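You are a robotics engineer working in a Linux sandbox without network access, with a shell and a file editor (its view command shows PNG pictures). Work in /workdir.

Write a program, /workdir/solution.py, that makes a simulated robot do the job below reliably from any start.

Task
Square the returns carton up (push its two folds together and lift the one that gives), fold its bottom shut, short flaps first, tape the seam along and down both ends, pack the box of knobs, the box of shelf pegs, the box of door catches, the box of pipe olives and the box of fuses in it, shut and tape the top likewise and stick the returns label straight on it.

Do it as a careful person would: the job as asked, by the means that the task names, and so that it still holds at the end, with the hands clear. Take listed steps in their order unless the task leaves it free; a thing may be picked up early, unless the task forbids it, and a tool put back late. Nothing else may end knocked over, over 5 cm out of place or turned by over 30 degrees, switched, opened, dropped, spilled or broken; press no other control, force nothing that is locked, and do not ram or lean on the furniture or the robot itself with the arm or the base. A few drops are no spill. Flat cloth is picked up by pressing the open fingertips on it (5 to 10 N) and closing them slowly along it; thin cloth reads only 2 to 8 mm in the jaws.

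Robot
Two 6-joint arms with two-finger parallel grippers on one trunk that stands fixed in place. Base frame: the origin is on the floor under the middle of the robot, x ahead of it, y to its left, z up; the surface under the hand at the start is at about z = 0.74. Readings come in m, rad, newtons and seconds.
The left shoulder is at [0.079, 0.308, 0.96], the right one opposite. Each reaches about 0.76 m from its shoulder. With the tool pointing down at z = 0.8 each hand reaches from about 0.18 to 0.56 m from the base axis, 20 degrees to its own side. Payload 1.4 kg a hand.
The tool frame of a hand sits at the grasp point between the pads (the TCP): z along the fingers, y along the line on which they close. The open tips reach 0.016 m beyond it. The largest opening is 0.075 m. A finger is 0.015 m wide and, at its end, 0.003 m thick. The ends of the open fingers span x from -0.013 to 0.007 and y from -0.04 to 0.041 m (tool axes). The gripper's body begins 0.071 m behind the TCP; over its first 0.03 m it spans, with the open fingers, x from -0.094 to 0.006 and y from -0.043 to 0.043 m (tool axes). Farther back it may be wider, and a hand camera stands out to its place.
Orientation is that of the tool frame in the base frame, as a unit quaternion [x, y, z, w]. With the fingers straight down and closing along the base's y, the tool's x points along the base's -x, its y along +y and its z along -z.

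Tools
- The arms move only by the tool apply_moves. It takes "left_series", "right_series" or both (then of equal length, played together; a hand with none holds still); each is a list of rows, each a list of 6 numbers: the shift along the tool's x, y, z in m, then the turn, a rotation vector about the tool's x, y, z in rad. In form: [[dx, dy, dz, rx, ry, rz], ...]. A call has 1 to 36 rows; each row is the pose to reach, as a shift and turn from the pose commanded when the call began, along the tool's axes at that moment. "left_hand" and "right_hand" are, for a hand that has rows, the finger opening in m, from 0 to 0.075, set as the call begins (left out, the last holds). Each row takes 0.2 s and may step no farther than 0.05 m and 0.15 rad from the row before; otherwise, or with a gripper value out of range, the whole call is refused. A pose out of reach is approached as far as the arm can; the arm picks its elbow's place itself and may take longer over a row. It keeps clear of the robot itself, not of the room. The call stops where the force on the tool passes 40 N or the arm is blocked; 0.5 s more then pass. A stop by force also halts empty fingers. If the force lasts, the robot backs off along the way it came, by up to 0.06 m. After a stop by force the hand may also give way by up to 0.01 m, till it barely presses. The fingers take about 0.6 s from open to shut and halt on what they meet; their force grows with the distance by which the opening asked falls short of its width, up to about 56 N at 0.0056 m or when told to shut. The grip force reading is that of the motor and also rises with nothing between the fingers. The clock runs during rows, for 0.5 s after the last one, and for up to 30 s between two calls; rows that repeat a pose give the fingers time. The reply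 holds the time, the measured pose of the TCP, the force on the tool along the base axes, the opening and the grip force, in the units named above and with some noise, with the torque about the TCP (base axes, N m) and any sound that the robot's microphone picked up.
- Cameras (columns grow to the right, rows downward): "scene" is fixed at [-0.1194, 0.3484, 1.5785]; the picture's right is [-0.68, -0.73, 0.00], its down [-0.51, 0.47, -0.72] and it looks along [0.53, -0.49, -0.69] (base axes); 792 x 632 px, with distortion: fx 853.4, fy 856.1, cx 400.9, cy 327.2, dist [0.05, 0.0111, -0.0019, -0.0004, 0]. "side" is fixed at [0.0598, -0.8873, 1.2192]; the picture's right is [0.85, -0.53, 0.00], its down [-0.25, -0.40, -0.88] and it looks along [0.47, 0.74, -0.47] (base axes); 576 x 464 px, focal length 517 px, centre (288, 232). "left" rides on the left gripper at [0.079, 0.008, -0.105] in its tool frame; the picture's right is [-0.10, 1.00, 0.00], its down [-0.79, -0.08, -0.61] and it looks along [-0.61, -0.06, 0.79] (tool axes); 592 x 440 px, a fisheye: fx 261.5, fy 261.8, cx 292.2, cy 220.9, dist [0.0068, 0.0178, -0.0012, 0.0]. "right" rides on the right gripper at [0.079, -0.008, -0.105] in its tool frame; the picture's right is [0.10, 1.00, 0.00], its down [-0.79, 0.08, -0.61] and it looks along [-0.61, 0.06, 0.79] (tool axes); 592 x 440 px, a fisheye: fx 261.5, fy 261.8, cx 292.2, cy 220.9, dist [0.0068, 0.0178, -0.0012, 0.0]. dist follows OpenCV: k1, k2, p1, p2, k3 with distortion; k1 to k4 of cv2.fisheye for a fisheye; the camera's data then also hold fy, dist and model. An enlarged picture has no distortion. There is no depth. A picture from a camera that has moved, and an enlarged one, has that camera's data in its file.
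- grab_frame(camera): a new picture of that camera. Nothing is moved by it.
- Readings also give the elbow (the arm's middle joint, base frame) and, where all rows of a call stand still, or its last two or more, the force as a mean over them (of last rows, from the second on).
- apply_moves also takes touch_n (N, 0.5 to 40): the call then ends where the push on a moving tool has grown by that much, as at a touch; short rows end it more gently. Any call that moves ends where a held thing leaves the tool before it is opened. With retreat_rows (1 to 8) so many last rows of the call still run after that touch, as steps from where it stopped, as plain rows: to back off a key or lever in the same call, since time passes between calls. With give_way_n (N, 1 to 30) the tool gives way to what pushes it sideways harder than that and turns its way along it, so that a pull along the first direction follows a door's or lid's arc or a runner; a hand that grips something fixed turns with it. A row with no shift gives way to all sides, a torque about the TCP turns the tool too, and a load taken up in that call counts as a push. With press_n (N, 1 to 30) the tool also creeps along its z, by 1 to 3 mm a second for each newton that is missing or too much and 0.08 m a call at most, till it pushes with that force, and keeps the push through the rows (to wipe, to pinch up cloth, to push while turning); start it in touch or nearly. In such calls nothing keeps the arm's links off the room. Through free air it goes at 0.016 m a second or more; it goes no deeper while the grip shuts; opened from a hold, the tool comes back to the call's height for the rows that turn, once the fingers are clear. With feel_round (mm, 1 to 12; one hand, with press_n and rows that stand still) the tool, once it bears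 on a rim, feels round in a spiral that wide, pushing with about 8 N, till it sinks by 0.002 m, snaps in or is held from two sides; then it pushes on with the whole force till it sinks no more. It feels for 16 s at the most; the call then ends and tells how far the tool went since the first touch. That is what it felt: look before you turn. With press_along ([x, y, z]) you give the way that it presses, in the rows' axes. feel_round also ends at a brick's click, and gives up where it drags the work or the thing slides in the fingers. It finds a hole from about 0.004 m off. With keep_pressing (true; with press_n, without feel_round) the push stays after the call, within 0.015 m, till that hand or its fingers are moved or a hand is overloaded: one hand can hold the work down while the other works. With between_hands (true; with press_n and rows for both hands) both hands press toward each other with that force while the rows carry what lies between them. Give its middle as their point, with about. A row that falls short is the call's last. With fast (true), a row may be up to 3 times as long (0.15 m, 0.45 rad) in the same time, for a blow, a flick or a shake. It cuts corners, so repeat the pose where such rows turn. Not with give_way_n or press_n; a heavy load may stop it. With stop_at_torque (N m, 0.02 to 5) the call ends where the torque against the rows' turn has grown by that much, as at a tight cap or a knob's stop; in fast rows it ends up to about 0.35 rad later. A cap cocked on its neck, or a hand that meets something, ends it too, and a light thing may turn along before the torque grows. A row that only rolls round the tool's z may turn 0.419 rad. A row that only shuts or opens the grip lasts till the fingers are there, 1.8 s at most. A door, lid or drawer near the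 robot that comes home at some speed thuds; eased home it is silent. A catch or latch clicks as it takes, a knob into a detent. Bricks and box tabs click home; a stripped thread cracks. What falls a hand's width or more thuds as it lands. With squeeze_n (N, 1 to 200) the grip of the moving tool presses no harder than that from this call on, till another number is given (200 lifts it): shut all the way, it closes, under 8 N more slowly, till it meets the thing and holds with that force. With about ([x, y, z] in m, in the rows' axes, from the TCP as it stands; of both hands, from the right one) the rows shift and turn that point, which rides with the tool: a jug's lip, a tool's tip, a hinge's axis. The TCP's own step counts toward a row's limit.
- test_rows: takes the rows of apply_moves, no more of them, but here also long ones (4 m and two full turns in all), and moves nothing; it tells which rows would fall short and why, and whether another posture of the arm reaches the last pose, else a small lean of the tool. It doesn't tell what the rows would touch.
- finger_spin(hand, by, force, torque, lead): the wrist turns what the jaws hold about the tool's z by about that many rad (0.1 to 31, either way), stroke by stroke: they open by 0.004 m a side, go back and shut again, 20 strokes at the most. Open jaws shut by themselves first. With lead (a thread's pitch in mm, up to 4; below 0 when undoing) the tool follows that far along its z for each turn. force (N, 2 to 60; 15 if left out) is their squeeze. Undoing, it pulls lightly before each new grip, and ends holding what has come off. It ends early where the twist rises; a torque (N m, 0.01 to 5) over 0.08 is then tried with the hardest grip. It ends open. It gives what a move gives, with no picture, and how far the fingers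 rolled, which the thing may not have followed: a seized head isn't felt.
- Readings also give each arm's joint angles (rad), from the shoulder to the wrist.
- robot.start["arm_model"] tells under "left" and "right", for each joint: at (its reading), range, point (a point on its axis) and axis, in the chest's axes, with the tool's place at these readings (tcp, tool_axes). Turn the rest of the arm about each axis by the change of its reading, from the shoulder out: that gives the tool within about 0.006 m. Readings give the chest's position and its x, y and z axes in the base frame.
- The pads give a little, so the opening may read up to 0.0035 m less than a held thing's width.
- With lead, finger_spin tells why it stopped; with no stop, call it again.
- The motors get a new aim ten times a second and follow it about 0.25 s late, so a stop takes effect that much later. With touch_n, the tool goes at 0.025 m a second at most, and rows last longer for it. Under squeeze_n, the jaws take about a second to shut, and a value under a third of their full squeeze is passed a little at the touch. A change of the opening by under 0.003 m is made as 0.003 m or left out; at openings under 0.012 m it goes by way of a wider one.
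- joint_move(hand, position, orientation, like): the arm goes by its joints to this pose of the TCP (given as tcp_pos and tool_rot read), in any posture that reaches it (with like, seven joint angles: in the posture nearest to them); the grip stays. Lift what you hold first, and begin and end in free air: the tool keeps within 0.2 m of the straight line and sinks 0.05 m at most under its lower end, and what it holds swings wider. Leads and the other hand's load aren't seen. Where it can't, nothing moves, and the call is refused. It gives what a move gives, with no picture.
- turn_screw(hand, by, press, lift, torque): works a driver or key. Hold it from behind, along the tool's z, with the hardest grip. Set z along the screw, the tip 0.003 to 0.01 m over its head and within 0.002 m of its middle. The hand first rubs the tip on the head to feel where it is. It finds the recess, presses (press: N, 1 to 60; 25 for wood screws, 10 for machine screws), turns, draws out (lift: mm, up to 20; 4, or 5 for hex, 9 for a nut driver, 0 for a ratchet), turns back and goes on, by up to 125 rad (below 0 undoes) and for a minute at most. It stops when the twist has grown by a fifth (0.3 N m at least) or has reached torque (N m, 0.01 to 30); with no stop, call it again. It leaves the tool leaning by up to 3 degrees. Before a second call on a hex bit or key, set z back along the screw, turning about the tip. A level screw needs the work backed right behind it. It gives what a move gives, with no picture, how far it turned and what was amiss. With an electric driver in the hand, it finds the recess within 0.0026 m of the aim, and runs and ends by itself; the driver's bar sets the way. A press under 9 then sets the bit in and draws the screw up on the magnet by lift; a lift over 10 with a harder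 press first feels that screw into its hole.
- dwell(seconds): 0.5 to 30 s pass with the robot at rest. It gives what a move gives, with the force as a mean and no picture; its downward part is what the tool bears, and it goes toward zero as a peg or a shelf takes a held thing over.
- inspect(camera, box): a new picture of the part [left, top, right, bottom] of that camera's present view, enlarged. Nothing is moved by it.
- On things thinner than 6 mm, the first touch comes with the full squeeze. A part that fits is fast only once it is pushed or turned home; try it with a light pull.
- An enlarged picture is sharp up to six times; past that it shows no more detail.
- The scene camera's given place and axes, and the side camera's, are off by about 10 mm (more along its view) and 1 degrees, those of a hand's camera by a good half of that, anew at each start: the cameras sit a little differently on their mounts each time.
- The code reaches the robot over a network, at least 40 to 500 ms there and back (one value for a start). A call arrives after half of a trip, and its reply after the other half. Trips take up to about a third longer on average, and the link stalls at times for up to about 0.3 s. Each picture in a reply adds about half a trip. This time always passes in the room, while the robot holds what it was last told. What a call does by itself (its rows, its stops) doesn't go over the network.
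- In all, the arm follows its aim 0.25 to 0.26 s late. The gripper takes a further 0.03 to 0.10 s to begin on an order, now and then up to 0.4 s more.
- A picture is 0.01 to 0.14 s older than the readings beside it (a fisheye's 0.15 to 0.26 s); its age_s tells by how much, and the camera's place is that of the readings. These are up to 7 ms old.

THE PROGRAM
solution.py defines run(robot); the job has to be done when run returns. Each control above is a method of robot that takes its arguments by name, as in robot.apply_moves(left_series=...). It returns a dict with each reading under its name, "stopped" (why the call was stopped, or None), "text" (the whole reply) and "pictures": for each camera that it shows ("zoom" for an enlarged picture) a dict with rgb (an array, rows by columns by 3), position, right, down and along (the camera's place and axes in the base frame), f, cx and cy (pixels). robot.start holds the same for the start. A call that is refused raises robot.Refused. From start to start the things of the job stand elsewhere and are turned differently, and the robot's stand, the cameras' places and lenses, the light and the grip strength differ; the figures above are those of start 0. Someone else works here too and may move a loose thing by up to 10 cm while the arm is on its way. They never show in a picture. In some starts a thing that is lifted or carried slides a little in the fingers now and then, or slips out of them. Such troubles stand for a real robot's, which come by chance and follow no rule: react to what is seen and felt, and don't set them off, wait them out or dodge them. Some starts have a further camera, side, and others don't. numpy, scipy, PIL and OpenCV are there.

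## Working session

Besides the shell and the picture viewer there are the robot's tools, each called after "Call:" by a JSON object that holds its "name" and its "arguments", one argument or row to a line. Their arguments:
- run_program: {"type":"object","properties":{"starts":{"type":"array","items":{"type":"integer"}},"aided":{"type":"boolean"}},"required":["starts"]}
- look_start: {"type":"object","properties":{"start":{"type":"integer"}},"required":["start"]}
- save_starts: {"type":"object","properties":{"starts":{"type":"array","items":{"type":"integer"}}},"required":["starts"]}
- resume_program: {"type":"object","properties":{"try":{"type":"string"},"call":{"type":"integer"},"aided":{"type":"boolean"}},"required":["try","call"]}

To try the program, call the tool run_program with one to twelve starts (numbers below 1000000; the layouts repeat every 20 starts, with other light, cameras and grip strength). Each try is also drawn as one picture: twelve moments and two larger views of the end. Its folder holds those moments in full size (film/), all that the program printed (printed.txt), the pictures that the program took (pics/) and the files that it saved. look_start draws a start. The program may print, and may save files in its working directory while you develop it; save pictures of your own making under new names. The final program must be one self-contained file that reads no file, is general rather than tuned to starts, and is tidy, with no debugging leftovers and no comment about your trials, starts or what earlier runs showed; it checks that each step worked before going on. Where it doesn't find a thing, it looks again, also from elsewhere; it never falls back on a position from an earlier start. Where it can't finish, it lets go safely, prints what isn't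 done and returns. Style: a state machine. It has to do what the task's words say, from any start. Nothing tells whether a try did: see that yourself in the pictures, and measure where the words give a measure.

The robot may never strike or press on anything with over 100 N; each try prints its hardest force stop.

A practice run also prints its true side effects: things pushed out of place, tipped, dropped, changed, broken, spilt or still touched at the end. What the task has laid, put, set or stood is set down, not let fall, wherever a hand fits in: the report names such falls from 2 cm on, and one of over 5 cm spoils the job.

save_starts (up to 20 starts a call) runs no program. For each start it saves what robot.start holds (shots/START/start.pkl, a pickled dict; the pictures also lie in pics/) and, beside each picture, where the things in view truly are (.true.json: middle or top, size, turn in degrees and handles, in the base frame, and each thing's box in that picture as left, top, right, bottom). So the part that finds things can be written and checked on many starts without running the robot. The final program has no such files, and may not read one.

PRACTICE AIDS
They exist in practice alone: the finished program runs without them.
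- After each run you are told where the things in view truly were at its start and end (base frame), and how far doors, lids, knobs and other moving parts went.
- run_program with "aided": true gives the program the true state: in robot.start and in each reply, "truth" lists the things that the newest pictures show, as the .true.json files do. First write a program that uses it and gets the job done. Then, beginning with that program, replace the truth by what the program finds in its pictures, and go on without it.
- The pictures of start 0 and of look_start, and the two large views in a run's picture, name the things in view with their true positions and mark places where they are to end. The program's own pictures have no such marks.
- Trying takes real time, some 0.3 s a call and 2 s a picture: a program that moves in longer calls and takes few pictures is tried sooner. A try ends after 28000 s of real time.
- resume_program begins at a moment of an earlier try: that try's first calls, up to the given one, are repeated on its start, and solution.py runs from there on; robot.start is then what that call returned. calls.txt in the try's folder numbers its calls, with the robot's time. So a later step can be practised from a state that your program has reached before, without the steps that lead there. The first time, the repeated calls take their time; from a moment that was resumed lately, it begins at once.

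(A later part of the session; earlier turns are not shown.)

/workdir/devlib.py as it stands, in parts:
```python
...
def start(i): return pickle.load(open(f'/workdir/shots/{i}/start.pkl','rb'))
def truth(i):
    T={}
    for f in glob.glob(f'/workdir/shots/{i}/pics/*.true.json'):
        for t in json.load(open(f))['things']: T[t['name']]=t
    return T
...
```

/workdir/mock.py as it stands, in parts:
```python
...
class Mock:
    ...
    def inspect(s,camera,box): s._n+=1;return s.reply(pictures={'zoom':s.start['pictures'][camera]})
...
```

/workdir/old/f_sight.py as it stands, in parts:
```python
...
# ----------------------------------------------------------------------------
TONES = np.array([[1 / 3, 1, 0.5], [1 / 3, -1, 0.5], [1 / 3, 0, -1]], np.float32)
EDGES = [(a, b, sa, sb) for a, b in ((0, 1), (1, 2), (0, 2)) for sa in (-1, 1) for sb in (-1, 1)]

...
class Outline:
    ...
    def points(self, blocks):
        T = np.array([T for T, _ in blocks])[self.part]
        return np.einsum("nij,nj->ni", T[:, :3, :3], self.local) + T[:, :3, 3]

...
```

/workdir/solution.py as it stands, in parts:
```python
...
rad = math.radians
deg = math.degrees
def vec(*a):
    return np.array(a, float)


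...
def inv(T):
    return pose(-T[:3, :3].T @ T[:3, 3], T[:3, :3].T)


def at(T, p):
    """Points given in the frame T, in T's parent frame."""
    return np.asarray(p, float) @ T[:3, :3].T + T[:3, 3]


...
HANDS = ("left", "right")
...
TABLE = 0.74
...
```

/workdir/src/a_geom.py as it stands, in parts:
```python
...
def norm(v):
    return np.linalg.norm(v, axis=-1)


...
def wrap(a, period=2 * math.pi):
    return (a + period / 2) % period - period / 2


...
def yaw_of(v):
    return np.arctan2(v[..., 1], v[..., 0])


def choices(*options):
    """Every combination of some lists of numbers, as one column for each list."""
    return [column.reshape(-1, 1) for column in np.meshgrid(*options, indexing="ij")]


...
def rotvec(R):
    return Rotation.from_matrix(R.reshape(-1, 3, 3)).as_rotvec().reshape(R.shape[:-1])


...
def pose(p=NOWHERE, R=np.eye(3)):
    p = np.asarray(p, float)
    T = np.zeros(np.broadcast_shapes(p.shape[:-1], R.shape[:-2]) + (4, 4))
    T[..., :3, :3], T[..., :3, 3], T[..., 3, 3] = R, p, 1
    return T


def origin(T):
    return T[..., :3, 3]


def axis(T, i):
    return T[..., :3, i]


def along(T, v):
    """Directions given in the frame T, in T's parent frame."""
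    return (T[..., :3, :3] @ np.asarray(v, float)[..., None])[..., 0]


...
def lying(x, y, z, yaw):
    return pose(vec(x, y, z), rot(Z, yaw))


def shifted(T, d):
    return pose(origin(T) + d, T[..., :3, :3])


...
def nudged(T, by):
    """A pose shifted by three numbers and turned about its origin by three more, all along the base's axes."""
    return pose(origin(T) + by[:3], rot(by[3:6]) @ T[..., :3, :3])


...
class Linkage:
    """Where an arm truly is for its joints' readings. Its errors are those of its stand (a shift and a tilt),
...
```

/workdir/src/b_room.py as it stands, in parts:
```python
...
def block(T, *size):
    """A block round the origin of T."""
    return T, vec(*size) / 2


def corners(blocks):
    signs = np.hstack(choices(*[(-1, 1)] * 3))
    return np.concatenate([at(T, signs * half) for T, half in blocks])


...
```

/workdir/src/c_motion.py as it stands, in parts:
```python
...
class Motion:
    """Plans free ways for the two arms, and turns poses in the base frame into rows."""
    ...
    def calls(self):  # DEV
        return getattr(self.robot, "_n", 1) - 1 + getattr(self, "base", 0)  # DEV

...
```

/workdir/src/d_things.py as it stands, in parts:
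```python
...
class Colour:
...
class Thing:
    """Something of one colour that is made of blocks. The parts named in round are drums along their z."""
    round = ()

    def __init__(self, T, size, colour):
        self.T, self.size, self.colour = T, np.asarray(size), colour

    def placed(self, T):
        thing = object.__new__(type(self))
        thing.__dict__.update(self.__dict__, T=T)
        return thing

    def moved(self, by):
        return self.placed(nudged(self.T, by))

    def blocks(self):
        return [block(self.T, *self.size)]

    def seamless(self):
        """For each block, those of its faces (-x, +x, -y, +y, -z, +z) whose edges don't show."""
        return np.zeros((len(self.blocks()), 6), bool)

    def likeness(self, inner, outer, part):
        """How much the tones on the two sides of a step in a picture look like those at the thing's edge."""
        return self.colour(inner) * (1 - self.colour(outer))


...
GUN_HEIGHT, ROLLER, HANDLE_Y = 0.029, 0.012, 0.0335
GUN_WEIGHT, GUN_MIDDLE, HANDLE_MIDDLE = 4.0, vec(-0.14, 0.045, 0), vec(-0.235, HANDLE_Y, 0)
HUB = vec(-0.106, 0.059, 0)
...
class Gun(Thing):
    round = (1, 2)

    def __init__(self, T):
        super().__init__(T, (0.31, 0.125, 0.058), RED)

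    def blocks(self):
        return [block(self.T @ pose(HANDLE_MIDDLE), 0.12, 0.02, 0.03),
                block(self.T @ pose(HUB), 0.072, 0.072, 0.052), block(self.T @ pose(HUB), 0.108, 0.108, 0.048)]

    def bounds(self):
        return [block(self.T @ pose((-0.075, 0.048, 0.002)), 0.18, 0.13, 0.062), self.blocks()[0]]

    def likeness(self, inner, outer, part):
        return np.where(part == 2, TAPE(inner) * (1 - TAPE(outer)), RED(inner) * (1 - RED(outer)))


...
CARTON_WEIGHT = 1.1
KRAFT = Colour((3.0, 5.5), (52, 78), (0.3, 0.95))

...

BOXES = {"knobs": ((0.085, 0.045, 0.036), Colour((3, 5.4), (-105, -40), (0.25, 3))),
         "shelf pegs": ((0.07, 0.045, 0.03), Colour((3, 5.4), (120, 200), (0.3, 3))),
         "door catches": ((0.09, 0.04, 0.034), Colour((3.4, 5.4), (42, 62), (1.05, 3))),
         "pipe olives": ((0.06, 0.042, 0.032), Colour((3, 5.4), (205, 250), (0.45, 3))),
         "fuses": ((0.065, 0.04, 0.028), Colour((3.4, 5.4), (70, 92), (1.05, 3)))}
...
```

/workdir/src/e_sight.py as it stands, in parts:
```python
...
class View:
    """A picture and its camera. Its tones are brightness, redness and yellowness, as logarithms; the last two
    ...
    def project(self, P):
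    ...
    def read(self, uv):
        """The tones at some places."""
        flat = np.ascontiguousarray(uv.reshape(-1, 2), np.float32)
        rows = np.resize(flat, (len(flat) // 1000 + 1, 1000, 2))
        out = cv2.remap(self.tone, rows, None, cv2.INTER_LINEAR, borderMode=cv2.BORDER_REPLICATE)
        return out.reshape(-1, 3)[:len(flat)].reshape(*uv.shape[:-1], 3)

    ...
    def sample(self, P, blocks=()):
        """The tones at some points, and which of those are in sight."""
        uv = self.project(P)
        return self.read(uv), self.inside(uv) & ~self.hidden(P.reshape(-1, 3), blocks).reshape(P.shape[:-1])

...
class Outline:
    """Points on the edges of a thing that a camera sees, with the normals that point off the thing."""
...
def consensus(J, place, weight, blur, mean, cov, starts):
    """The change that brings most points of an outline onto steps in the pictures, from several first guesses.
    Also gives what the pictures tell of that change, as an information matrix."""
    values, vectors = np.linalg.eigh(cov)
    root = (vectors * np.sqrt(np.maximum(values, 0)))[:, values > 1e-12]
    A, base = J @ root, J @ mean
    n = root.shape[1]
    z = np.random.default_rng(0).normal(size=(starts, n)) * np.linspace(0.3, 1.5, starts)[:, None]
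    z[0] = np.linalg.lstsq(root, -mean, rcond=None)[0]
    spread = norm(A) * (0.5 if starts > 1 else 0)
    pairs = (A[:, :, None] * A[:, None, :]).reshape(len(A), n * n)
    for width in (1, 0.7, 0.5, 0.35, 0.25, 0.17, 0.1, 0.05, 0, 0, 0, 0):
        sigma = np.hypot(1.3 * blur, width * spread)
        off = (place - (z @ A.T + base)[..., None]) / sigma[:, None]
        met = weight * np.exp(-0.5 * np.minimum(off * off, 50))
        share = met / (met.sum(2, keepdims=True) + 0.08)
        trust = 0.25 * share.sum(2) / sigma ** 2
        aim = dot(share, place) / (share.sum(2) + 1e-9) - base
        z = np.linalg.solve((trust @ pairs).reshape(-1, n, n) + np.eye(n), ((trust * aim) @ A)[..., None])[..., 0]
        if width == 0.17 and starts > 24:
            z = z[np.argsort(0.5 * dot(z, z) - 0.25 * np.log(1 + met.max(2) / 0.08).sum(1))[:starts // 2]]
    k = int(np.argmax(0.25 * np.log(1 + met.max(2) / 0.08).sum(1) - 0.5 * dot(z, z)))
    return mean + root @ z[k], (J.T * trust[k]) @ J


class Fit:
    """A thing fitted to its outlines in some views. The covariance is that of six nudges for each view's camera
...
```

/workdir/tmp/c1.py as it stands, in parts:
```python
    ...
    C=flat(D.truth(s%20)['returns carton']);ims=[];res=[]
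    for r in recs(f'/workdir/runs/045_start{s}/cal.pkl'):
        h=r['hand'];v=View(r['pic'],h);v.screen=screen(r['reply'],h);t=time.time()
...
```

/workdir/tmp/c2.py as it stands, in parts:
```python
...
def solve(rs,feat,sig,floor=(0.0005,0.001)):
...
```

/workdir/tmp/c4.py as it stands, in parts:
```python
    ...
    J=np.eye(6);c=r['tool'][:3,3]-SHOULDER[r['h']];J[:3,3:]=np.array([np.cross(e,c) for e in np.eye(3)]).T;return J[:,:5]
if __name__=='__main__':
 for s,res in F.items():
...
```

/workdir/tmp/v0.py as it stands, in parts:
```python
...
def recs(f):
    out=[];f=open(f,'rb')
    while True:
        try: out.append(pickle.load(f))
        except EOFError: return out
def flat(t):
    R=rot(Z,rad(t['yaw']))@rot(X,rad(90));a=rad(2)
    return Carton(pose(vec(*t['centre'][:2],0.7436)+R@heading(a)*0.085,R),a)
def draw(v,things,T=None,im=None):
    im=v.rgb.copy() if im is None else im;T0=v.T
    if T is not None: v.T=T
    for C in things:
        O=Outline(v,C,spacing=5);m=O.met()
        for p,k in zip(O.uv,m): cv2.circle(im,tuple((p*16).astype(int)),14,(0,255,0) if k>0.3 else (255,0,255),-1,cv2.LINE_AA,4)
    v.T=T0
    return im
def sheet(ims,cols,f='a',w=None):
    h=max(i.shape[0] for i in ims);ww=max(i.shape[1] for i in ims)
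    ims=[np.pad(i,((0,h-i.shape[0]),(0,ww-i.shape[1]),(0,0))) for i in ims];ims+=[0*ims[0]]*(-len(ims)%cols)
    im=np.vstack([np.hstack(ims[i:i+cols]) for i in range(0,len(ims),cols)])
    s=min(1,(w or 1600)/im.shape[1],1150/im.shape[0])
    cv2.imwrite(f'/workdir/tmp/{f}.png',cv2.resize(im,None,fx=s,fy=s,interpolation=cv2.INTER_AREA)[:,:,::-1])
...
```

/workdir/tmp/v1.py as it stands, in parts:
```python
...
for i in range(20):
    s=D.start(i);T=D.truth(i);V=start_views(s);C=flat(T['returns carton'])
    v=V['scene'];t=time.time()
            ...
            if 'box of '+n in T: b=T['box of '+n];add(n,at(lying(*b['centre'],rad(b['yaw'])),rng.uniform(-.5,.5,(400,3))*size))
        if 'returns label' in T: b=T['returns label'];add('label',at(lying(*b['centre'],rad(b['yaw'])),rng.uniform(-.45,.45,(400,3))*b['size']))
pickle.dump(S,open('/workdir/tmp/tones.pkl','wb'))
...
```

View /workdir/tmp/a.png

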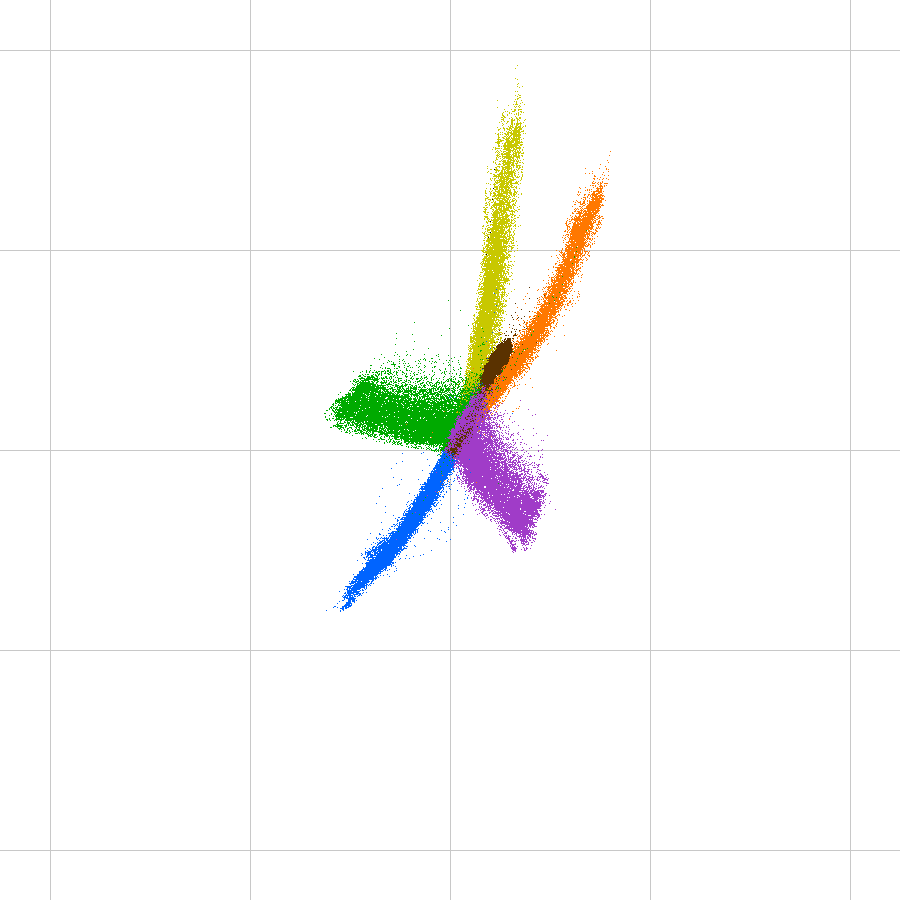

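```bash
cd /workdir && python3 - <<'E'
import re
s=open('src/d_things.py').read()
s=s[:s.index('BOXES = {')]+'''BOXES = {"knobs": ((0.085, 0.045, 0.036), Colour((3, 5.4), (-75, -20), (0.22, 3))),
         "shelf pegs": ((0.07, 0.045, 0.03), Colour((3, 5.4), (120, 190), (0.24, 3))),
         "door catches": ((0.09, 0.04, 0.034), Colour((3.3, 5.4), (46, 64), (0.9, 3))),
         "pipe olives": ((0.06, 0.042, 0.032), Colour((3, 5.4), (220, 255), (0.3, 3))),
         "fuses": ((0.065, 0.04, 0.028), Colour((3.3, 5.4), (75, 92), (0.9, 3)))}
WHITE = Colour((4.7, 6), (-200, 200), (-1, 0.25))
WOOD = Colour((4.2, 5.6), (54, 80), (0.28, 0.85))
LABEL_SIZE, LABEL_HEIGHT = (0.114, 0.076, 0.0004), 0.815
'''
s=s.replace('''    round = ()

    def __init__(self, T, size''','''    round = ()
    heart = NOWHERE

    def __init__(self, T, size''').replace('''    round = (1, 2)
''','''    round = (1, 2)
    heart = HUB
''').replace('''Something of one colour that is made of blocks. The parts named in round are drums along their z."""''','''Something made of blocks, with most of its colour round its heart. The parts named in round are drums."""''')
s=s.replace('KRAFT = Colour((3.0, 5.5), (52, 78), (0.3, 0.95))','KRAFT = Colour((3.0, 5.5), (50, 74), (0.3, 1.0))')
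open('src/d_things.py','w').write(s)
s=open('src/e_sight.py').read()
s=re.sub(r'TONES = .*?np.float32\)\nEDGES','TONES = np.array([[1 / 3, 1, 0.5], [1 / 3, -1, 0.5], [1 / 3, 0, -1]], np.float32)\nEDGES',s,flags=re.S)
open('src/e_sight.py','w').write(s)
E
cat > src/f_eyes.py <<'E'


# ----------------------------------------------------------------------------
# Knowing where things are. One Kalman filter holds the errors of both arms and of the fixed cameras,
# and the carton, which is what they are measured by.
# ----------------------------------------------------------------------------
SPAN = {"left": slice(0, 17), "right": slice(17, 34), "scene": slice(34, 40), "side": slice(40, 46)}
CARTON = slice(46, 61)
ARM_DOUBT = np.concatenate([[0.01] * 3, [0.015] * 2, rad([1, 1, 1, 4, 2, 4]), [0.006] * 3, [0.01] * 3])
CAMERA_DOUBT = vec(0.012, 0.012, 0.012, 0.015, 0.015, 0.015)
HAND_PLAY = vec(0.0015, 0.0015, 0.0015, 0.004, 0.004, 0.004)


def doubt(shift, turn, height=0.001, tilt=0.004):
    """How far off a pose may be."""
    return vec(shift, shift, height, tilt, tilt, turn)


def carton_doubt(shift, turn, shear=0.02, flaps=None, **more):
    """How far off the carton may be; flaps tells it for some of those at its upper end."""
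    return np.concatenate([doubt(shift, turn, **more), [shear], [(flaps or {}).get(side, 0.03) for side in range(4)], [0.02] * 4])


def nudge_between(A, B):
    return np.concatenate([origin(B) - origin(A), rotvec(B[..., :3, :3] @ np.swapaxes(A[..., :3, :3], -1, -2))], -1)


def ground(x_range, y_range, z, step):
    """A level grid of points."""
    xs, ys = (np.arange(low, high + 1e-6, step) for low, high in (x_range, y_range))
    return vec(xs[:, None], ys, z)


def mosaic(views, P, colour, blocks=()):
    """How much of a colour the views see at each of some points, and how many views see it."""
    total, count = np.zeros((2, *P.shape[:-1]))
    for view in views:
        tones, seen = view.sample(P, blocks)
        total, count = total + colour(tones) * seen, count + seen
    return total / (count + 0.2), count


class Eyes:
    def __init__(self, motion):
        self.motion, self.arms = motion, motion.arms
        self.fixed = {name: View(picture, name) for name, picture in motion.robot.start["pictures"].items()
                      if name in ("scene", "side")}
        self.errors = np.zeros(CARTON.start)
        self.cov = np.diag(np.concatenate([ARM_DOUBT, ARM_DOUBT, CAMERA_DOUBT, CAMERA_DOUBT, np.zeros(15)]) ** 2)
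        self.carton = None

    def take(self, camera, P=None):
        """A new view; with some points, an enlarged one that holds them."""
        if P is None:
            reply = self.motion.robot.grab_frame(camera=camera)
        else:
            whole = self.fixed[camera]
            whole.T = self.camera(whole, self.errors[SPAN[camera]])
            uv = whole.project(P)
            middle = np.clip((uv.min(0) + uv.max(0)) / 2, 0, whole.size)
            half = whole.size * np.clip((np.ptp(uv, axis=0) / whole.size).max() / 2 + 0.06, 0.1, 0.5)
            middle = np.clip(middle, half, whole.size - half)
            reply = self.motion.robot.inspect(camera=camera, box=[int(v) for v in (*middle - half, *middle + half)])
        self.motion.read(reply)
        view = View(next(iter(reply["pictures"].values())), camera)
        view.arms = {hand: (arm.joints, arm.width, arm.held) for hand, arm in self.arms.items()}
        if camera in HANDS:
            view.mounted = inv(self.arms[camera].reported) @ view.given
        view.truth, view.call = {t["name"]: t for t in reply.get("truth", [])}, self.motion.calls()  # DEV
        return self.aligned(view)

    @staticmethod
    def camera(view, errors):
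        if view.camera in HANDS:
            return Linkage(view.camera, errors).camera(view.arms[view.camera][0], view.mounted)
        return nudged(view.given, errors)

    def aligned(self, view):
        """The view with its camera, and the robot in it, where they are now thought to have been."""
        view.T = self.camera(view, self.errors[SPAN[view.camera]])
        balls = {hand: np.column_stack(self.arms[hand].linkage.balls(*state)) for hand, state in view.arms.items()}
        view.screen = np.vstack([np.delete(b, CAMERA, 0) if hand == view.camera else b for hand, b in balls.items()])
        return view

    def expect(self, carton, sigma):
        """Says where the carton should be now, and how far off that may be."""
        self.carton = carton
        self.cov[CARTON], self.cov[:, CARTON] = 0, 0
        self.cov[CARTON, CARTON] = np.diag(sigma ** 2)
        self.motion.room["carton"] = carton.blocks()

    def fit(self, views, others=(), **options):
        """The carton fitted to some views, without yet being believed."""
        M = np.zeros((6 * len(views) + 15, len(self.cov)))
        M[-15:, CARTON] = np.eye(15)
        play = np.zeros(len(M))
        for i, view in enumerate(map(self.aligned, views)):
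            errors = self.errors[SPAN[view.camera]]
            moved = np.array([self.camera(view, errors + 1e-5 * e) for e in np.eye(len(errors))])
            M[6 * i:6 * i + 6, SPAN[view.camera]] = nudge_between(view.T, moved).T / 1e-5
            play[6 * i:6 * i + 6] = HAND_PLAY * (1 if view.camera in HANDS else 0.15)
        cov = M @ self.cov @ M.T + np.diag(play ** 2 + 1e-11)
        fit = Fit(views, self.carton, cov, others, **options)
        fit.M, fit.cov = M, cov
        return fit

    def believe(self, fit):
        spread = self.cov @ fit.M.T
        self.errors = self.errors + (spread @ np.linalg.solve(fit.cov, fit.change))[:CARTON.start]
        told = np.linalg.solve(np.eye(len(fit.cov)) + fit.information @ fit.cov, fit.information)
        self.cov -= spread @ (told + told.T) @ spread.T / 2
        self.carton = fit.thing
        self.motion.room["carton"] = self.carton.blocks()
        for hand, arm in self.arms.items():
            arm.linkage = Linkage(hand, self.errors[SPAN[hand]])

    def pin(self):
        """Lets the carton's present place and heading define the frame that everything is counted in."""
        known = CARTON.start + np.array([0, 1, 5])
        self.cov -= self.cov[:, known] @ np.linalg.solve(self.cov[np.ix_(known, known)], self.cov[known])

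    def gains(self, hand, Q):
        """How much a look from each of some postures would tell of an arm's errors."""
        errors = self.errors[SPAN[hand]]
        moved = np.array([Linkage(hand, errors + 1e-5 * e).camera(Q) for e in np.eye(17)])
        M = np.moveaxis(nudge_between(Linkage(hand, errors).camera(Q), moved) / 1e-5 / (2 * HAND_PLAY), 0, -1)
        return np.linalg.slogdet(np.eye(6) + M @ self.cov[SPAN[hand], SPAN[hand]] @ np.swapaxes(M, 1, 2))[1]

    def refine(self, thing, views, sigma, others=(), **options):
        """A thing other than the carton, fitted to the views that show it best."""
        P = corners(thing.blocks())
        worth = [view.sample(P, others)[1].mean() ** 2 * math.sqrt(view.f[0]) / norm(origin(view.T) - P.mean(0)) for view in views]
        views = [views[i] for i in np.argsort(worth)[::-1][:3]]
        play = [HAND_PLAY * (0.4 if view.camera in HANDS else 1) for view in views]
        return Fit(views, thing, np.diag(np.concatenate([*play, sigma]) ** 2), others, **options)

    def locate(self, thing, views, x_range, y_range, others=(), period=math.pi):
        """Finds a thing by its colour within some bounds, at its height and turned any way; or None."""
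        step = 0.005
        top = origin(thing.T)[2] + 0.4 * thing.size[2]
        P = ground(x_range, y_range, top, step)
        shown = mosaic(views, P, thing.colour, others)[0]
        blobs = ndimage.gaussian_filter(shown, 0.018 / step) - ndimage.gaussian_filter(shown, 0.06 / step)
        peaks = np.flatnonzero((blobs == ndimage.maximum_filter(blobs, 9)) & (blobs > max(0.02, 0.35 * blobs.max())))
        yaws = np.arange(0, period, rad(10))
        centred = thing.placed(pose(-thing.heart))
        body = np.concatenate([at(T, np.hstack(choices(*[np.linspace(-0.9, 0.9, 6)] * 2, [0])) * half)
                               for T, half in centred.blocks()[:2]])
        fits = []
        for peak in P.reshape(-1, 3)[peaks[np.argsort(-blobs.flat[peaks])[:3]]]:
            places = lying(*peak[:2], origin(thing.T)[2], yaws)
            cells = (at(places[:, None], body) - P[0, 0])[..., :2] / step
            cover = ndimage.map_coordinates(shown, np.moveaxis(cells, -1, 0), order=1).mean(1)
            best = int(np.argmax(cover))
            for k in (0,) if period > math.pi else (0, 3, -3, 6, -6, 9):
                guess = thing.placed(places[(best + k) % len(yaws)] @ centred.T)
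                fits.append(self.refine(guess, views, doubt(0.012, 0.2), others, starts=(16, 4)))
            if max(fit.share for fit in fits) > 0.7:
                break
        best = max(fits, key=lambda fit: fit.evidence, default=None)
        if best:
            best = self.refine(best.thing, views, doubt(0.004, 0.08), others, starts=(16, 1))
        self.last = best  # DEV
        return best.thing if best and best.count >= 12 and best.share > 0.4 else None
E
cat > tmp/v2.py <<'E'
from v0 import *
class Fake:
    def __init__(s,st): s.start=st
    def grab_frame(s,camera): return s.next
def replay(s,n=6):
    R=recs(f'/workdir/runs/045_start{s}/cal.pkl');st=D.start(s%20)
    robot=Fake(st);M=Motion(robot);E=Eyes(M);V=[]
    for r in R:
        robot.next=dict(r['reply'],pictures={r['hand']:r['pic']});V.append(E.take(r['hand']))
    T=D.truth(s%20);C=flat(T['returns carton'])
    E.expect(C.placed(shifted(C.T,vec(0.015,-0.01,0))),carton_doubt(0.02,0.02,0.003,{k:0.01 for k in range(4)}))
    for h in HANDS:
        pool=[v for v in V if v.camera==h]
        for k in range(n):
            good=[v for v in pool if len(Outline(E.aligned(v),E.carton).uv)>70]
            v=good[int(np.argmax(E.gains(h,np.array([v.arms[h][0] for v in good]))))];pool.remove(v)
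            t=time.time();f=E.fit([v],starts=(100,10,1));E.believe(f)
            #print(h,f.count,round(f.share,2),(f.change[:3]*1000).round(),deg(f.change[3:6]).round(1),round(time.time()-t,2))
        ch=np.array([E.fit([v]).change[:6] for v in pool if len(Outline(E.aligned(v),E.carton).uv)>70])
        print(s,h,'rest',(np.sqrt((ch[:,:3]**2).mean(0))*1000).round(1),deg(np.sqrt((ch[:,3:]**2).mean(0))).round(2),(E.errors[SPAN[h]]*1000).round())
    E.pin();return E,[E.aligned(v) for v in V],T,C
if __name__=='__main__':
  ims=[]
  for s in (5,25,2,47):
    E,V,T,C=replay(s);G=lying(*origin(E.carton.T)[:2],0,yaw_of(axis(E.carton.T,0)))@inv(lying(*origin(C.T)[:2],0,yaw_of(axis(C.T,0))))
    V=V[::4];things=[]
    for n,(size,col) in BOXES.items():
        t=time.time();b=E.locate(Thing(pose((0,0,TABLE+size[2]/2)),size,col),V,(0.15,0.8),(-0.4,0.36));tt=T['box of '+n];f=E.last
        if f: things.append(f.thing);print(n,f.count,round(f.share,2),((origin(f.thing.T)-at(G,tt['centre']))*1000).round(),deg(wrap(yaw_of(axis(inv(G)@f.thing.T,0))-rad(tt['yaw']),math.pi)).round(1),round(time.time()-t,1))
    b=E.locate(Thing(pose((0,0,LABEL_HEIGHT)),LABEL_SIZE,WHITE),V,(0.3,0.75),(-0.05,0.36));tt=T['returns label'];f=E.last;things.append(f.thing)
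    print('label',f.count,round(f.share,2),((origin(f.thing.T)-at(G,tt['centre']))*1000).round(),deg(wrap(yaw_of(axis(inv(G)@f.thing.T,1))-rad(tt['yaw']),math.pi)).round(1))
    b=E.locate(Gun(pose((0,0,TABLE+GUN_HEIGHT))),V,(0.2,0.9),(-0.85,-0.3),period=2*math.pi);f=E.last;things.append(f.thing)
    print('gun',f.count,round(f.share,2),at(inv(G)@f.thing.T,HANDLE_MIDDLE),deg(yaw_of(axis(inv(G)@f.thing.T,0))).round(1))
    P=ground((0.05,0.95),(-0.9,0.45),TABLE,0.004)[::-1,::-1]
    ims+=[np.repeat(mosaic(V,P,c)[0][...,None]*255,3,2).astype(np.uint8) for c in (WOOD,WHITE)]
    if s==2: sheet([draw(v,things) for v in V[1:10:2]+V[-1:]],3,'b')
  sheet(ims,4)
E
cd tmp && python3 v2.py
```

```text
5 left rest [1.2 1.1 0.8] [0.26 0.13 0.19] [ 3. -3. -3. 12. -8.  0.  6.  1.  5. 15. 78.  2.  3.  2.  4. -4.  1.]
5 right rest [1.  0.7 0.7] [0.15 0.16 0.14] [  8.  -0.  -5.   4. -13.  -1.  12.   4.  61.   1. -34.  -7.  -0.  -4.   2.   2.  -0.]
knobs 68 0.18 [  1. -27.  -0.] -0.4 0.4
shelf pegs 92 0.76 [ 2. -1.  0.] 0.5 0.3
door catches 60 0.2 [ 351. -562.    0.] 77.5 0.4
pipe olives 84 0.12 [-34.  -1.   0.] -20.3 0.2
fuses 80 0.26 [-25.  -2.   1.] -0.7 0.2
label 84 0.9 [ 0. -1.  3.] -0.1
gun 182 0.34 [ 0.353 -0.582  0.768] -19.5
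25 left rest [1.  1.1 0.8] [0.12 0.1  0.2 ] [  3.  -3.  -1.   7. -12.   6.  15.  -1.   4.  14.  89.  -5.  -5.   3.   0.  -9.   3.]
25 right rest [0.8 0.6 0.9] [0.14 0.14 0.12] [  8.   1.  -7.   2. -14.  -4.   8.   6.  62.  -1. -40.   3.  -4.  -1.  -5.  -2.   0.]
knobs 76 0.14 [ 3. 30. -0.] 2.3 0.3
shelf pegs 92 0.7 [1. 0. 0.] 0.4 0.2
door catches 60 0.2 [ 354. -553.   -0.] 78.7 0.4
pipe olives 78 0.19 [-33.   3.  -0.] -22.7 0.2
fuses 80 0.3 [-10.  13.   1.] 87.8 0.2
label 84 0.9 [ 1. -0.  1.] 0.2
gun 180 0.67 [ 0.362 -0.65   0.769] 10.5
2 left rest [1.6 2.2 1.5] [0.44 0.23 0.3 ] [  4.  -1.  -0.   7.   2.   5.   6.  -1.  10.  12. -14.   4.   2. -10.  -5.  -5.  -1.]
2 right rest [1.8 1.9 1.6] [0.25 0.24 0.21] [  7.  -3. -11.   2.  -4.   1. -11.  -1.  79.   0. -13.   5.  -4.  -4.  -2.   2.   0.]
knobs 106 0.26 [-23.  -3.   2.] 0.6 0.3
shelf pegs 80 0.31 [-20.   9.   0.] 0.4 0.2
door catches 60 0.08 [337. 209.  -0.] -81.5 0.4
pipe olives 84 0.6 [ 3. -3. -0.] 0.9 0.2
fuses 66 0.15 [-34.   7.  -0.] -52.9 0.2
label 76 0.79 [2. 2. 2.] 0.9
gun 172 0.45 [ 0.48  -0.598  0.774] 16.6
47 left rest [0.9 1.1 1.3] [0.15 0.11 0.08] [  3.  -2.   2.   4.  -8.   3.  10.  -2.  29. -24. -31.  -1.   0.  -5.  -3.   2.  -1.]
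47 right rest [0.7 1.  0.7] [0.12 0.14 0.1 ] [  1.  -3.  -6.   3. -19.   4.  15.  -2.  15. -14. -31.   0.   3.   2.   4.  -4.  -2.]
knobs 108 0.25 [-12. -23.  -0.] 0.2 0.3
shelf pegs 88 0.61 [ 0.  2. -1.] 0.0 0.2
door catches 77 0.09 [-56.  28.  -0.] -28.3 0.3
pipe olives 78 0.69 [-1.  1. -0.] 0.4 0.2
fuses 72 0.19 [-13.  -8.   0.] 89.4 0.3
label 57 0.93 [-4.  5.  1.] 0.4
gun 172 0.67 [ 0.48  -0.669  0.77 ] 15.5
```

View /workdir/tmp/b.png

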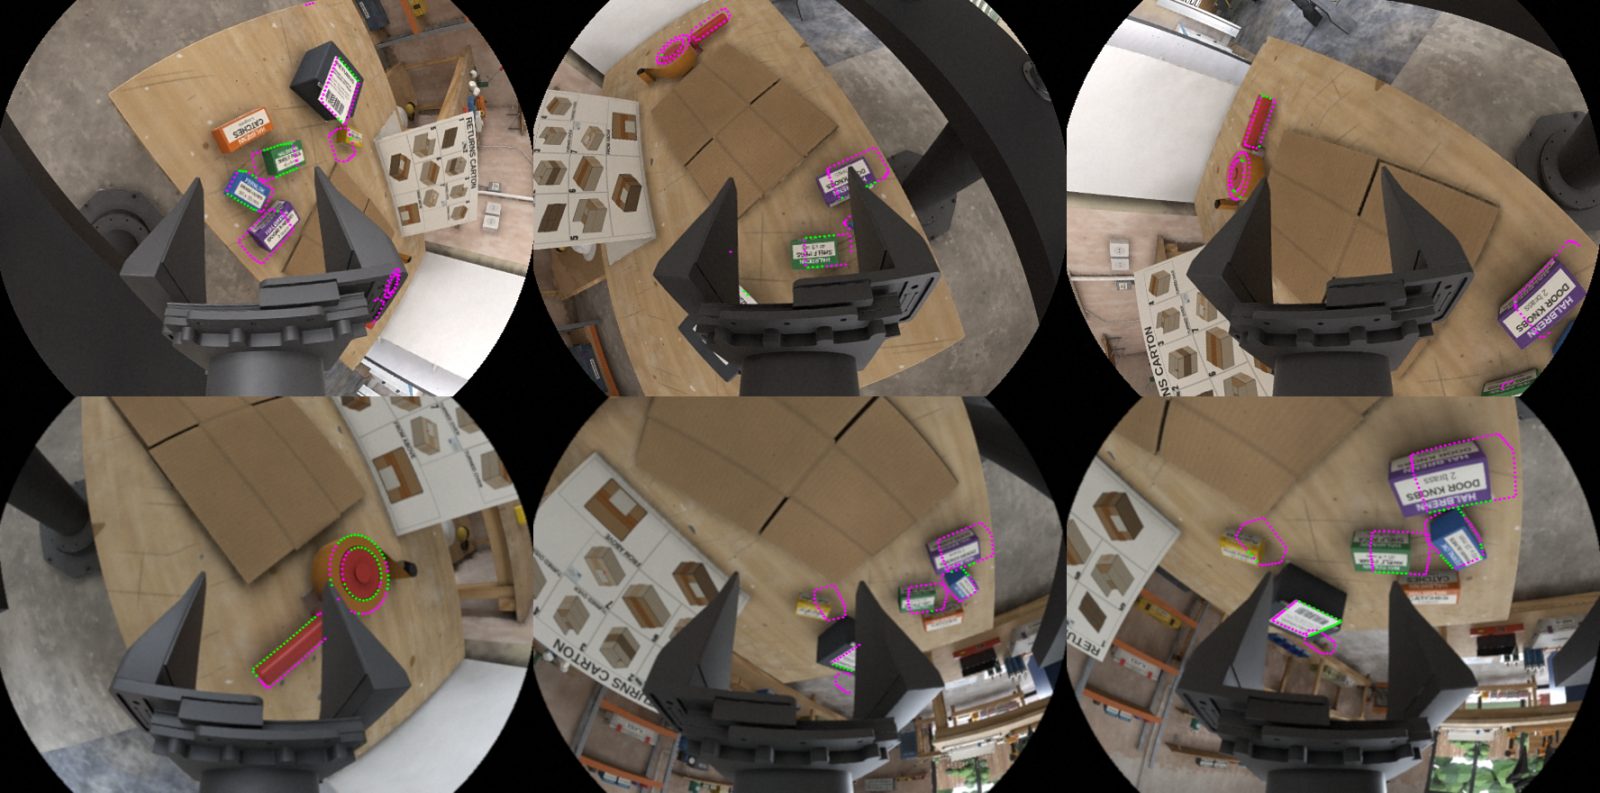

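View /workdir/tmp/a.png

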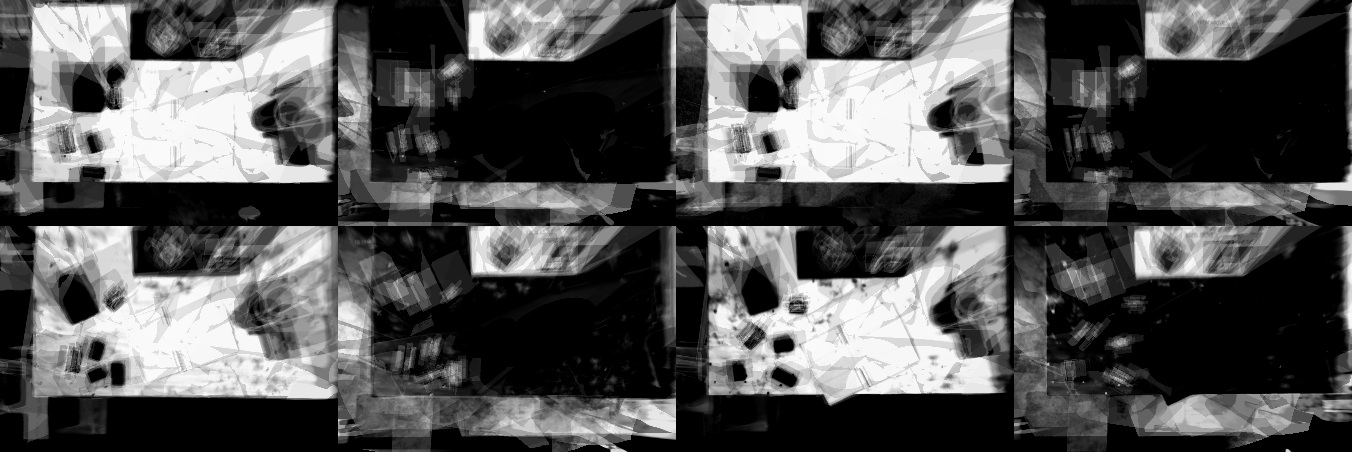

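```bash
cd /workdir && python3 - <<'E'
s=open('src/f_eyes.py').read()
a=s.index('    def locate(')
s=s[:a]+'''    def locate(self, thing, views, x_range, y_range, others=()):
        """Finds a thing by its colour within some bounds, at its height and turned any way; or None."""
        step, z = 0.005, origin(thing.T)[2]
        P = ground(x_range, y_range, z, step)
        shown = mosaic(views, P, thing.colour, others)[0]
        blobs = ndimage.gaussian_filter(shown, 0.018 / step) - ndimage.gaussian_filter(shown, 0.06 / step)
        peaks = np.flatnonzero((blobs == ndimage.maximum_filter(blobs, 13)) & (blobs > max(0.01, 0.3 * blobs.max())))
        centred = thing.placed(pose(-thing.heart))
        body = np.concatenate([at(T, np.hstack(choices(*[np.linspace(-0.9, 0.9, 6)] * 2, [0])) * half)
                               for T, half in centred.blocks()[:2]])
        line = np.arange(-8, 9) * step
        dx, dy, yaw = choices(line, line, np.arange(0, thing.period, rad(10)))
        cells = np.moveaxis(at(lying(dx, dy, 0, yaw), body)[..., :2] / step + 50, -1, 0)
        fits = []
        for x, y, _ in P.reshape(-1, 3)[peaks[np.argsort(-blobs.flat[peaks])[:3]]]:
            patch = np.array([ground((x - 0.25, x + 0.25), (y - 0.25, y + 0.25), z + k * thing.size[2], step) for k in (-0.4, 0.4)])
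            cover = ndimage.map_coordinates(mosaic(views, patch, thing.surface, others)[0].mean(0), cells, order=1).mean(1)
            for _ in range(4):
                k = int(np.argmax(cover))
                guess = thing.placed(lying(x + dx[k, 0], y + dy[k, 0], z, yaw[k, 0]) @ centred.T)
                fits.append(self.refine(guess, views, doubt(0.006, 0.12), others, starts=(16, 4)))
                cover[((np.hypot(dx - dx[k], dy - dy[k]) < 0.016) & (np.abs(wrap(yaw - yaw[k], thing.period)) < 0.4))[:, 0]] = 0
            if max(fit.share for fit in fits) > 0.65:
                break
        best = max(fits, key=lambda fit: (fit.share - 0.2) * math.sqrt(fit.count), default=None)
        if best:
            best = self.refine(best.thing, views, doubt(0.003, 0.06), others, starts=(16, 1))
        self.last = best  # DEV
        return best.thing if best and best.count >= 12 and best.share > 0.45 else None
'''
open('src/f_eyes.py','w').write(s)
s=open('src/d_things.py').read()
s=s.replace('''    heart = NOWHERE
''','''    heart = NOWHERE
    period = math.pi
''').replace('''    heart = HUB
''','''    heart = HUB
    period = 2 * math.pi
''').replace('''    def likeness(self, inner, outer, part):
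        """How much the tones on the two sides of a step in a picture look like those at the thing's edge."""
        return self.colour(inner) * (1 - self.colour(outer))
''','''    def surface(self, tones):
        """How much some tones look like the thing."""
        return self.colour(tones)

    def likeness(self, inner, outer, part):
        """How much the tones on the two sides of a step in a picture look like those at the thing's edge."""
        return self.colour(inner) * (1 - self.colour(outer))
''')
s=s.replace('''WHITE = Colour''','''PRINT = Colour((3.9, 6), (-200, 200), (-1, 0.27))
WHITE = Colour''')
s+='''

class Box(Thing):
    """One of the small boxes: coloured, with white print."""

    def __init__(self, name):
        size, colour = BOXES[name]
        super().__init__(pose((0, 0, TABLE + size[2] / 2)), size, colour)
        self.faded = Colour(colour.bright, colour.hue, (0.8 * colour.strength[0], 3))

    def surface(self, tones):
        return np.maximum(self.colour(tones), 0.6 * PRINT(tones))

    def likeness(self, inner, outer, part):
        return np.maximum(self.faded(inner), 0.7 * PRINT(inner)) * (1 - self.colour(outer)) * (1 - 0.7 * PRINT(outer))
'''
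open('src/d_things.py','w').write(s)
s=open('tmp/v2.py').read()
s=s.replace("E.locate(Thing(pose((0,0,TABLE+size[2]/2)),size,col),V,(0.15,0.8),(-0.4,0.36))","E.locate(Box(n),V,(0.15,0.8),(-0.3,0.36))").replace(",period=2*math.pi","")
open('tmp/v2.py','w').write(s)
E
cd tmp && python3 v2.py | grep -v rest
```

```text
knobs 76 0.43 [1. 0. 1.] 0.0 0.4
shelf pegs 92 0.88 [ 2. -1. -0.] 0.5 0.4
door catches 88 0.69 [ 1. -3. -0.] 0.0 0.4
pipe olives 78 0.77 [ 5. -1. -0.] 0.8 0.4
fuses 80 0.75 [ 1. -1.  2.] -0.3 0.4
label 84 0.9 [ 1. -1.  3.] -0.1
gun 177 0.64 [ 0.361 -0.65   0.769] 10.7
knobs 78 0.49 [ 1. -0.  1.] 0.3 0.5
shelf pegs 92 0.77 [1. 0. 0.] 0.4 0.3
door catches 88 0.72 [ 0. -0.  0.] 0.0 0.3
pipe olives 78 0.77 [ 7.  1. -1.] 0.5 0.3
fuses 80 0.8 [ 2. -0.  1.] -0.6 0.3
label 84 0.92 [ 1. -0.  1.] 0.2
gun 180 0.67 [ 0.362 -0.65   0.769] 10.6
knobs 106 0.82 [ 6. -3.  2.] 0.3 0.3
shelf pegs 80 0.89 [ 1.  2. -0.] 0.5 0.3
door catches 86 0.56 [ 1. -3. -2.] -0.6 0.7
pipe olives 84 0.73 [ 4. -4. -1.] 1.3 0.3
fuses 66 0.59 [ 8.  1. -1.] 2.4 0.3
label 80 0.76 [3. 3. 0.] 0.7
gun 173 0.36 [ 0.483 -0.598  0.767] 16.9
knobs 104 0.96 [ 0.  1. -1.] 0.4 0.4
shelf pegs 88 0.94 [ 0.  1. -0.] 0.1 0.4
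door catches 71 0.76 [-2.  1. -1.] -0.4 0.3
pipe olives 78 0.97 [-1.  1. -0.] 0.7 0.4
fuses 72 0.79 [2. 3. 0.] 1.1 0.3
label 57 0.93 [-3.  5.  1.] 0.4
gun 172 0.67 [ 0.48  -0.669  0.77 ] 15.5
```

```bash
cd /workdir/tmp && cat > v3.py <<'E'
from v2 import *
import v0
for s in (25,47):
    E,V,T,C=replay(s)
    g=E.locate(Gun(pose((0,0,TABLE+GUN_HEIGHT))),V[::4],(0.2,0.9),(-0.85,-0.3))
    class G2(Gun):
        d=np.array([0.12,0.02,0.03,-0.235,0.0335,0.072,0.052,0.108,0.048,0])
        def moved(s,by): t=Thing.moved(s,by);t.d=s.d+by[6:];return t
        def blocks(s):
            d=s.d;return [block(s.T@pose((d[3],d[4],d[9])),*d[:3]),block(s.T@pose(HUB),d[5],d[5],d[6]),block(s.T@pose(HUB),d[7],d[7],d[8])]
    V=[v for v in V if v.camera=='right' and len(Outline(v,g).uv)>50 and norm(origin(v.T)-at(g.T,HUB))<0.4][:8]
    k=Outline.slopes
    def slopes(o,ch):
        cam,J=k(o,ch);g_=-cam[:,:3];B=o.thing.blocks();Ts=np.array([T for T,_ in B])[o.part];H=np.array([h for _,h in B])
        for j in range(10):
            e=np.zeros(16);e[6+j]=1e-5;H2=np.array([h for _,h in o.thing.moved(e).blocks()])
            J[:,6+j]+=dot(along(Ts,o.local*(H2/H-1)[o.part]/1e-5),g_)
        return cam,J
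    Outline.slopes=slopes
    f=Fit(V,G2(g.T),np.diag(np.concatenate([HAND_PLAY*0.7]*len(V)+[doubt(0.003,0.03,1e-4,1e-4),[0.003]*10])**2),starts=(10,4,1));Outline.slopes=k
    print(len(V),f.share,f.thing.d*1000,[np.mean(np.concatenate(f.met)[f.part==p]>0.3).round(2) for p in range(3)])
    ims=[]
    for v,Tc in zip(V[:4],f.cameras):
        im=draw(v,[f.thing],Tc);u=v.project(at(g.T,(-0.14,0.04,0))).astype(int);im=np.pad(im,((100,100),(100,100),(0,0)))[u[1]:u[1]+200,u[0]:u[0]+200];ims.append(cv2.resize(im,None,fx=2,fy=2,interpolation=cv2.INTER_CUBIC))
    for n,P in (('hub',HUB+(0.026,0,0.026)),('roll',HUB+(0.046,0,0.024)),('handle',HANDLE_MIDDLE+(0,0,0.015))):
        t=np.array([v.sample(at(g.T,P)[None])[0][0] for v in V]);print(n,t[:,0].round(1),deg(np.arctan2(t[:,2],t[:,1])).round(),np.hypot(t[:,1],t[:,2]).round(2))
sheet(ims,4)
E
python3 v3.py | grep -v rest
```

```text
3 0.819327731092437 [ 125.844   19.417   28.234 -231.097   33.883   73.304   49.892  107.685   48.422    0.88 ] [np.float64(0.94), np.float64(0.98), np.float64(0.56)]
hub [4.4 4.3 4.2] [35. 34. 35.] [1.19 1.27 1.34]
roll [4.6 4.5 4.4] [64. 65. 66.] [1.07 1.13 1.22]
handle [4.5 4.4 4.4] [32. 33. 34.] [1.05 1.12 1.16]
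2 0.7479674796747967 [ 122.992   18.059   28.464 -233.245   36.057   72.256   49.374  106.708   48.457    2.078] [np.float64(0.96), np.float64(0.91), np.float64(0.41)]
hub [4. 4.] [34. 38.] [1.08 1.07]
roll [4.1 4.2] [66. 65.] [0.92 0.9 ]
handle [4.1 4.2] [30. 31.] [0.96 1.  ]
```

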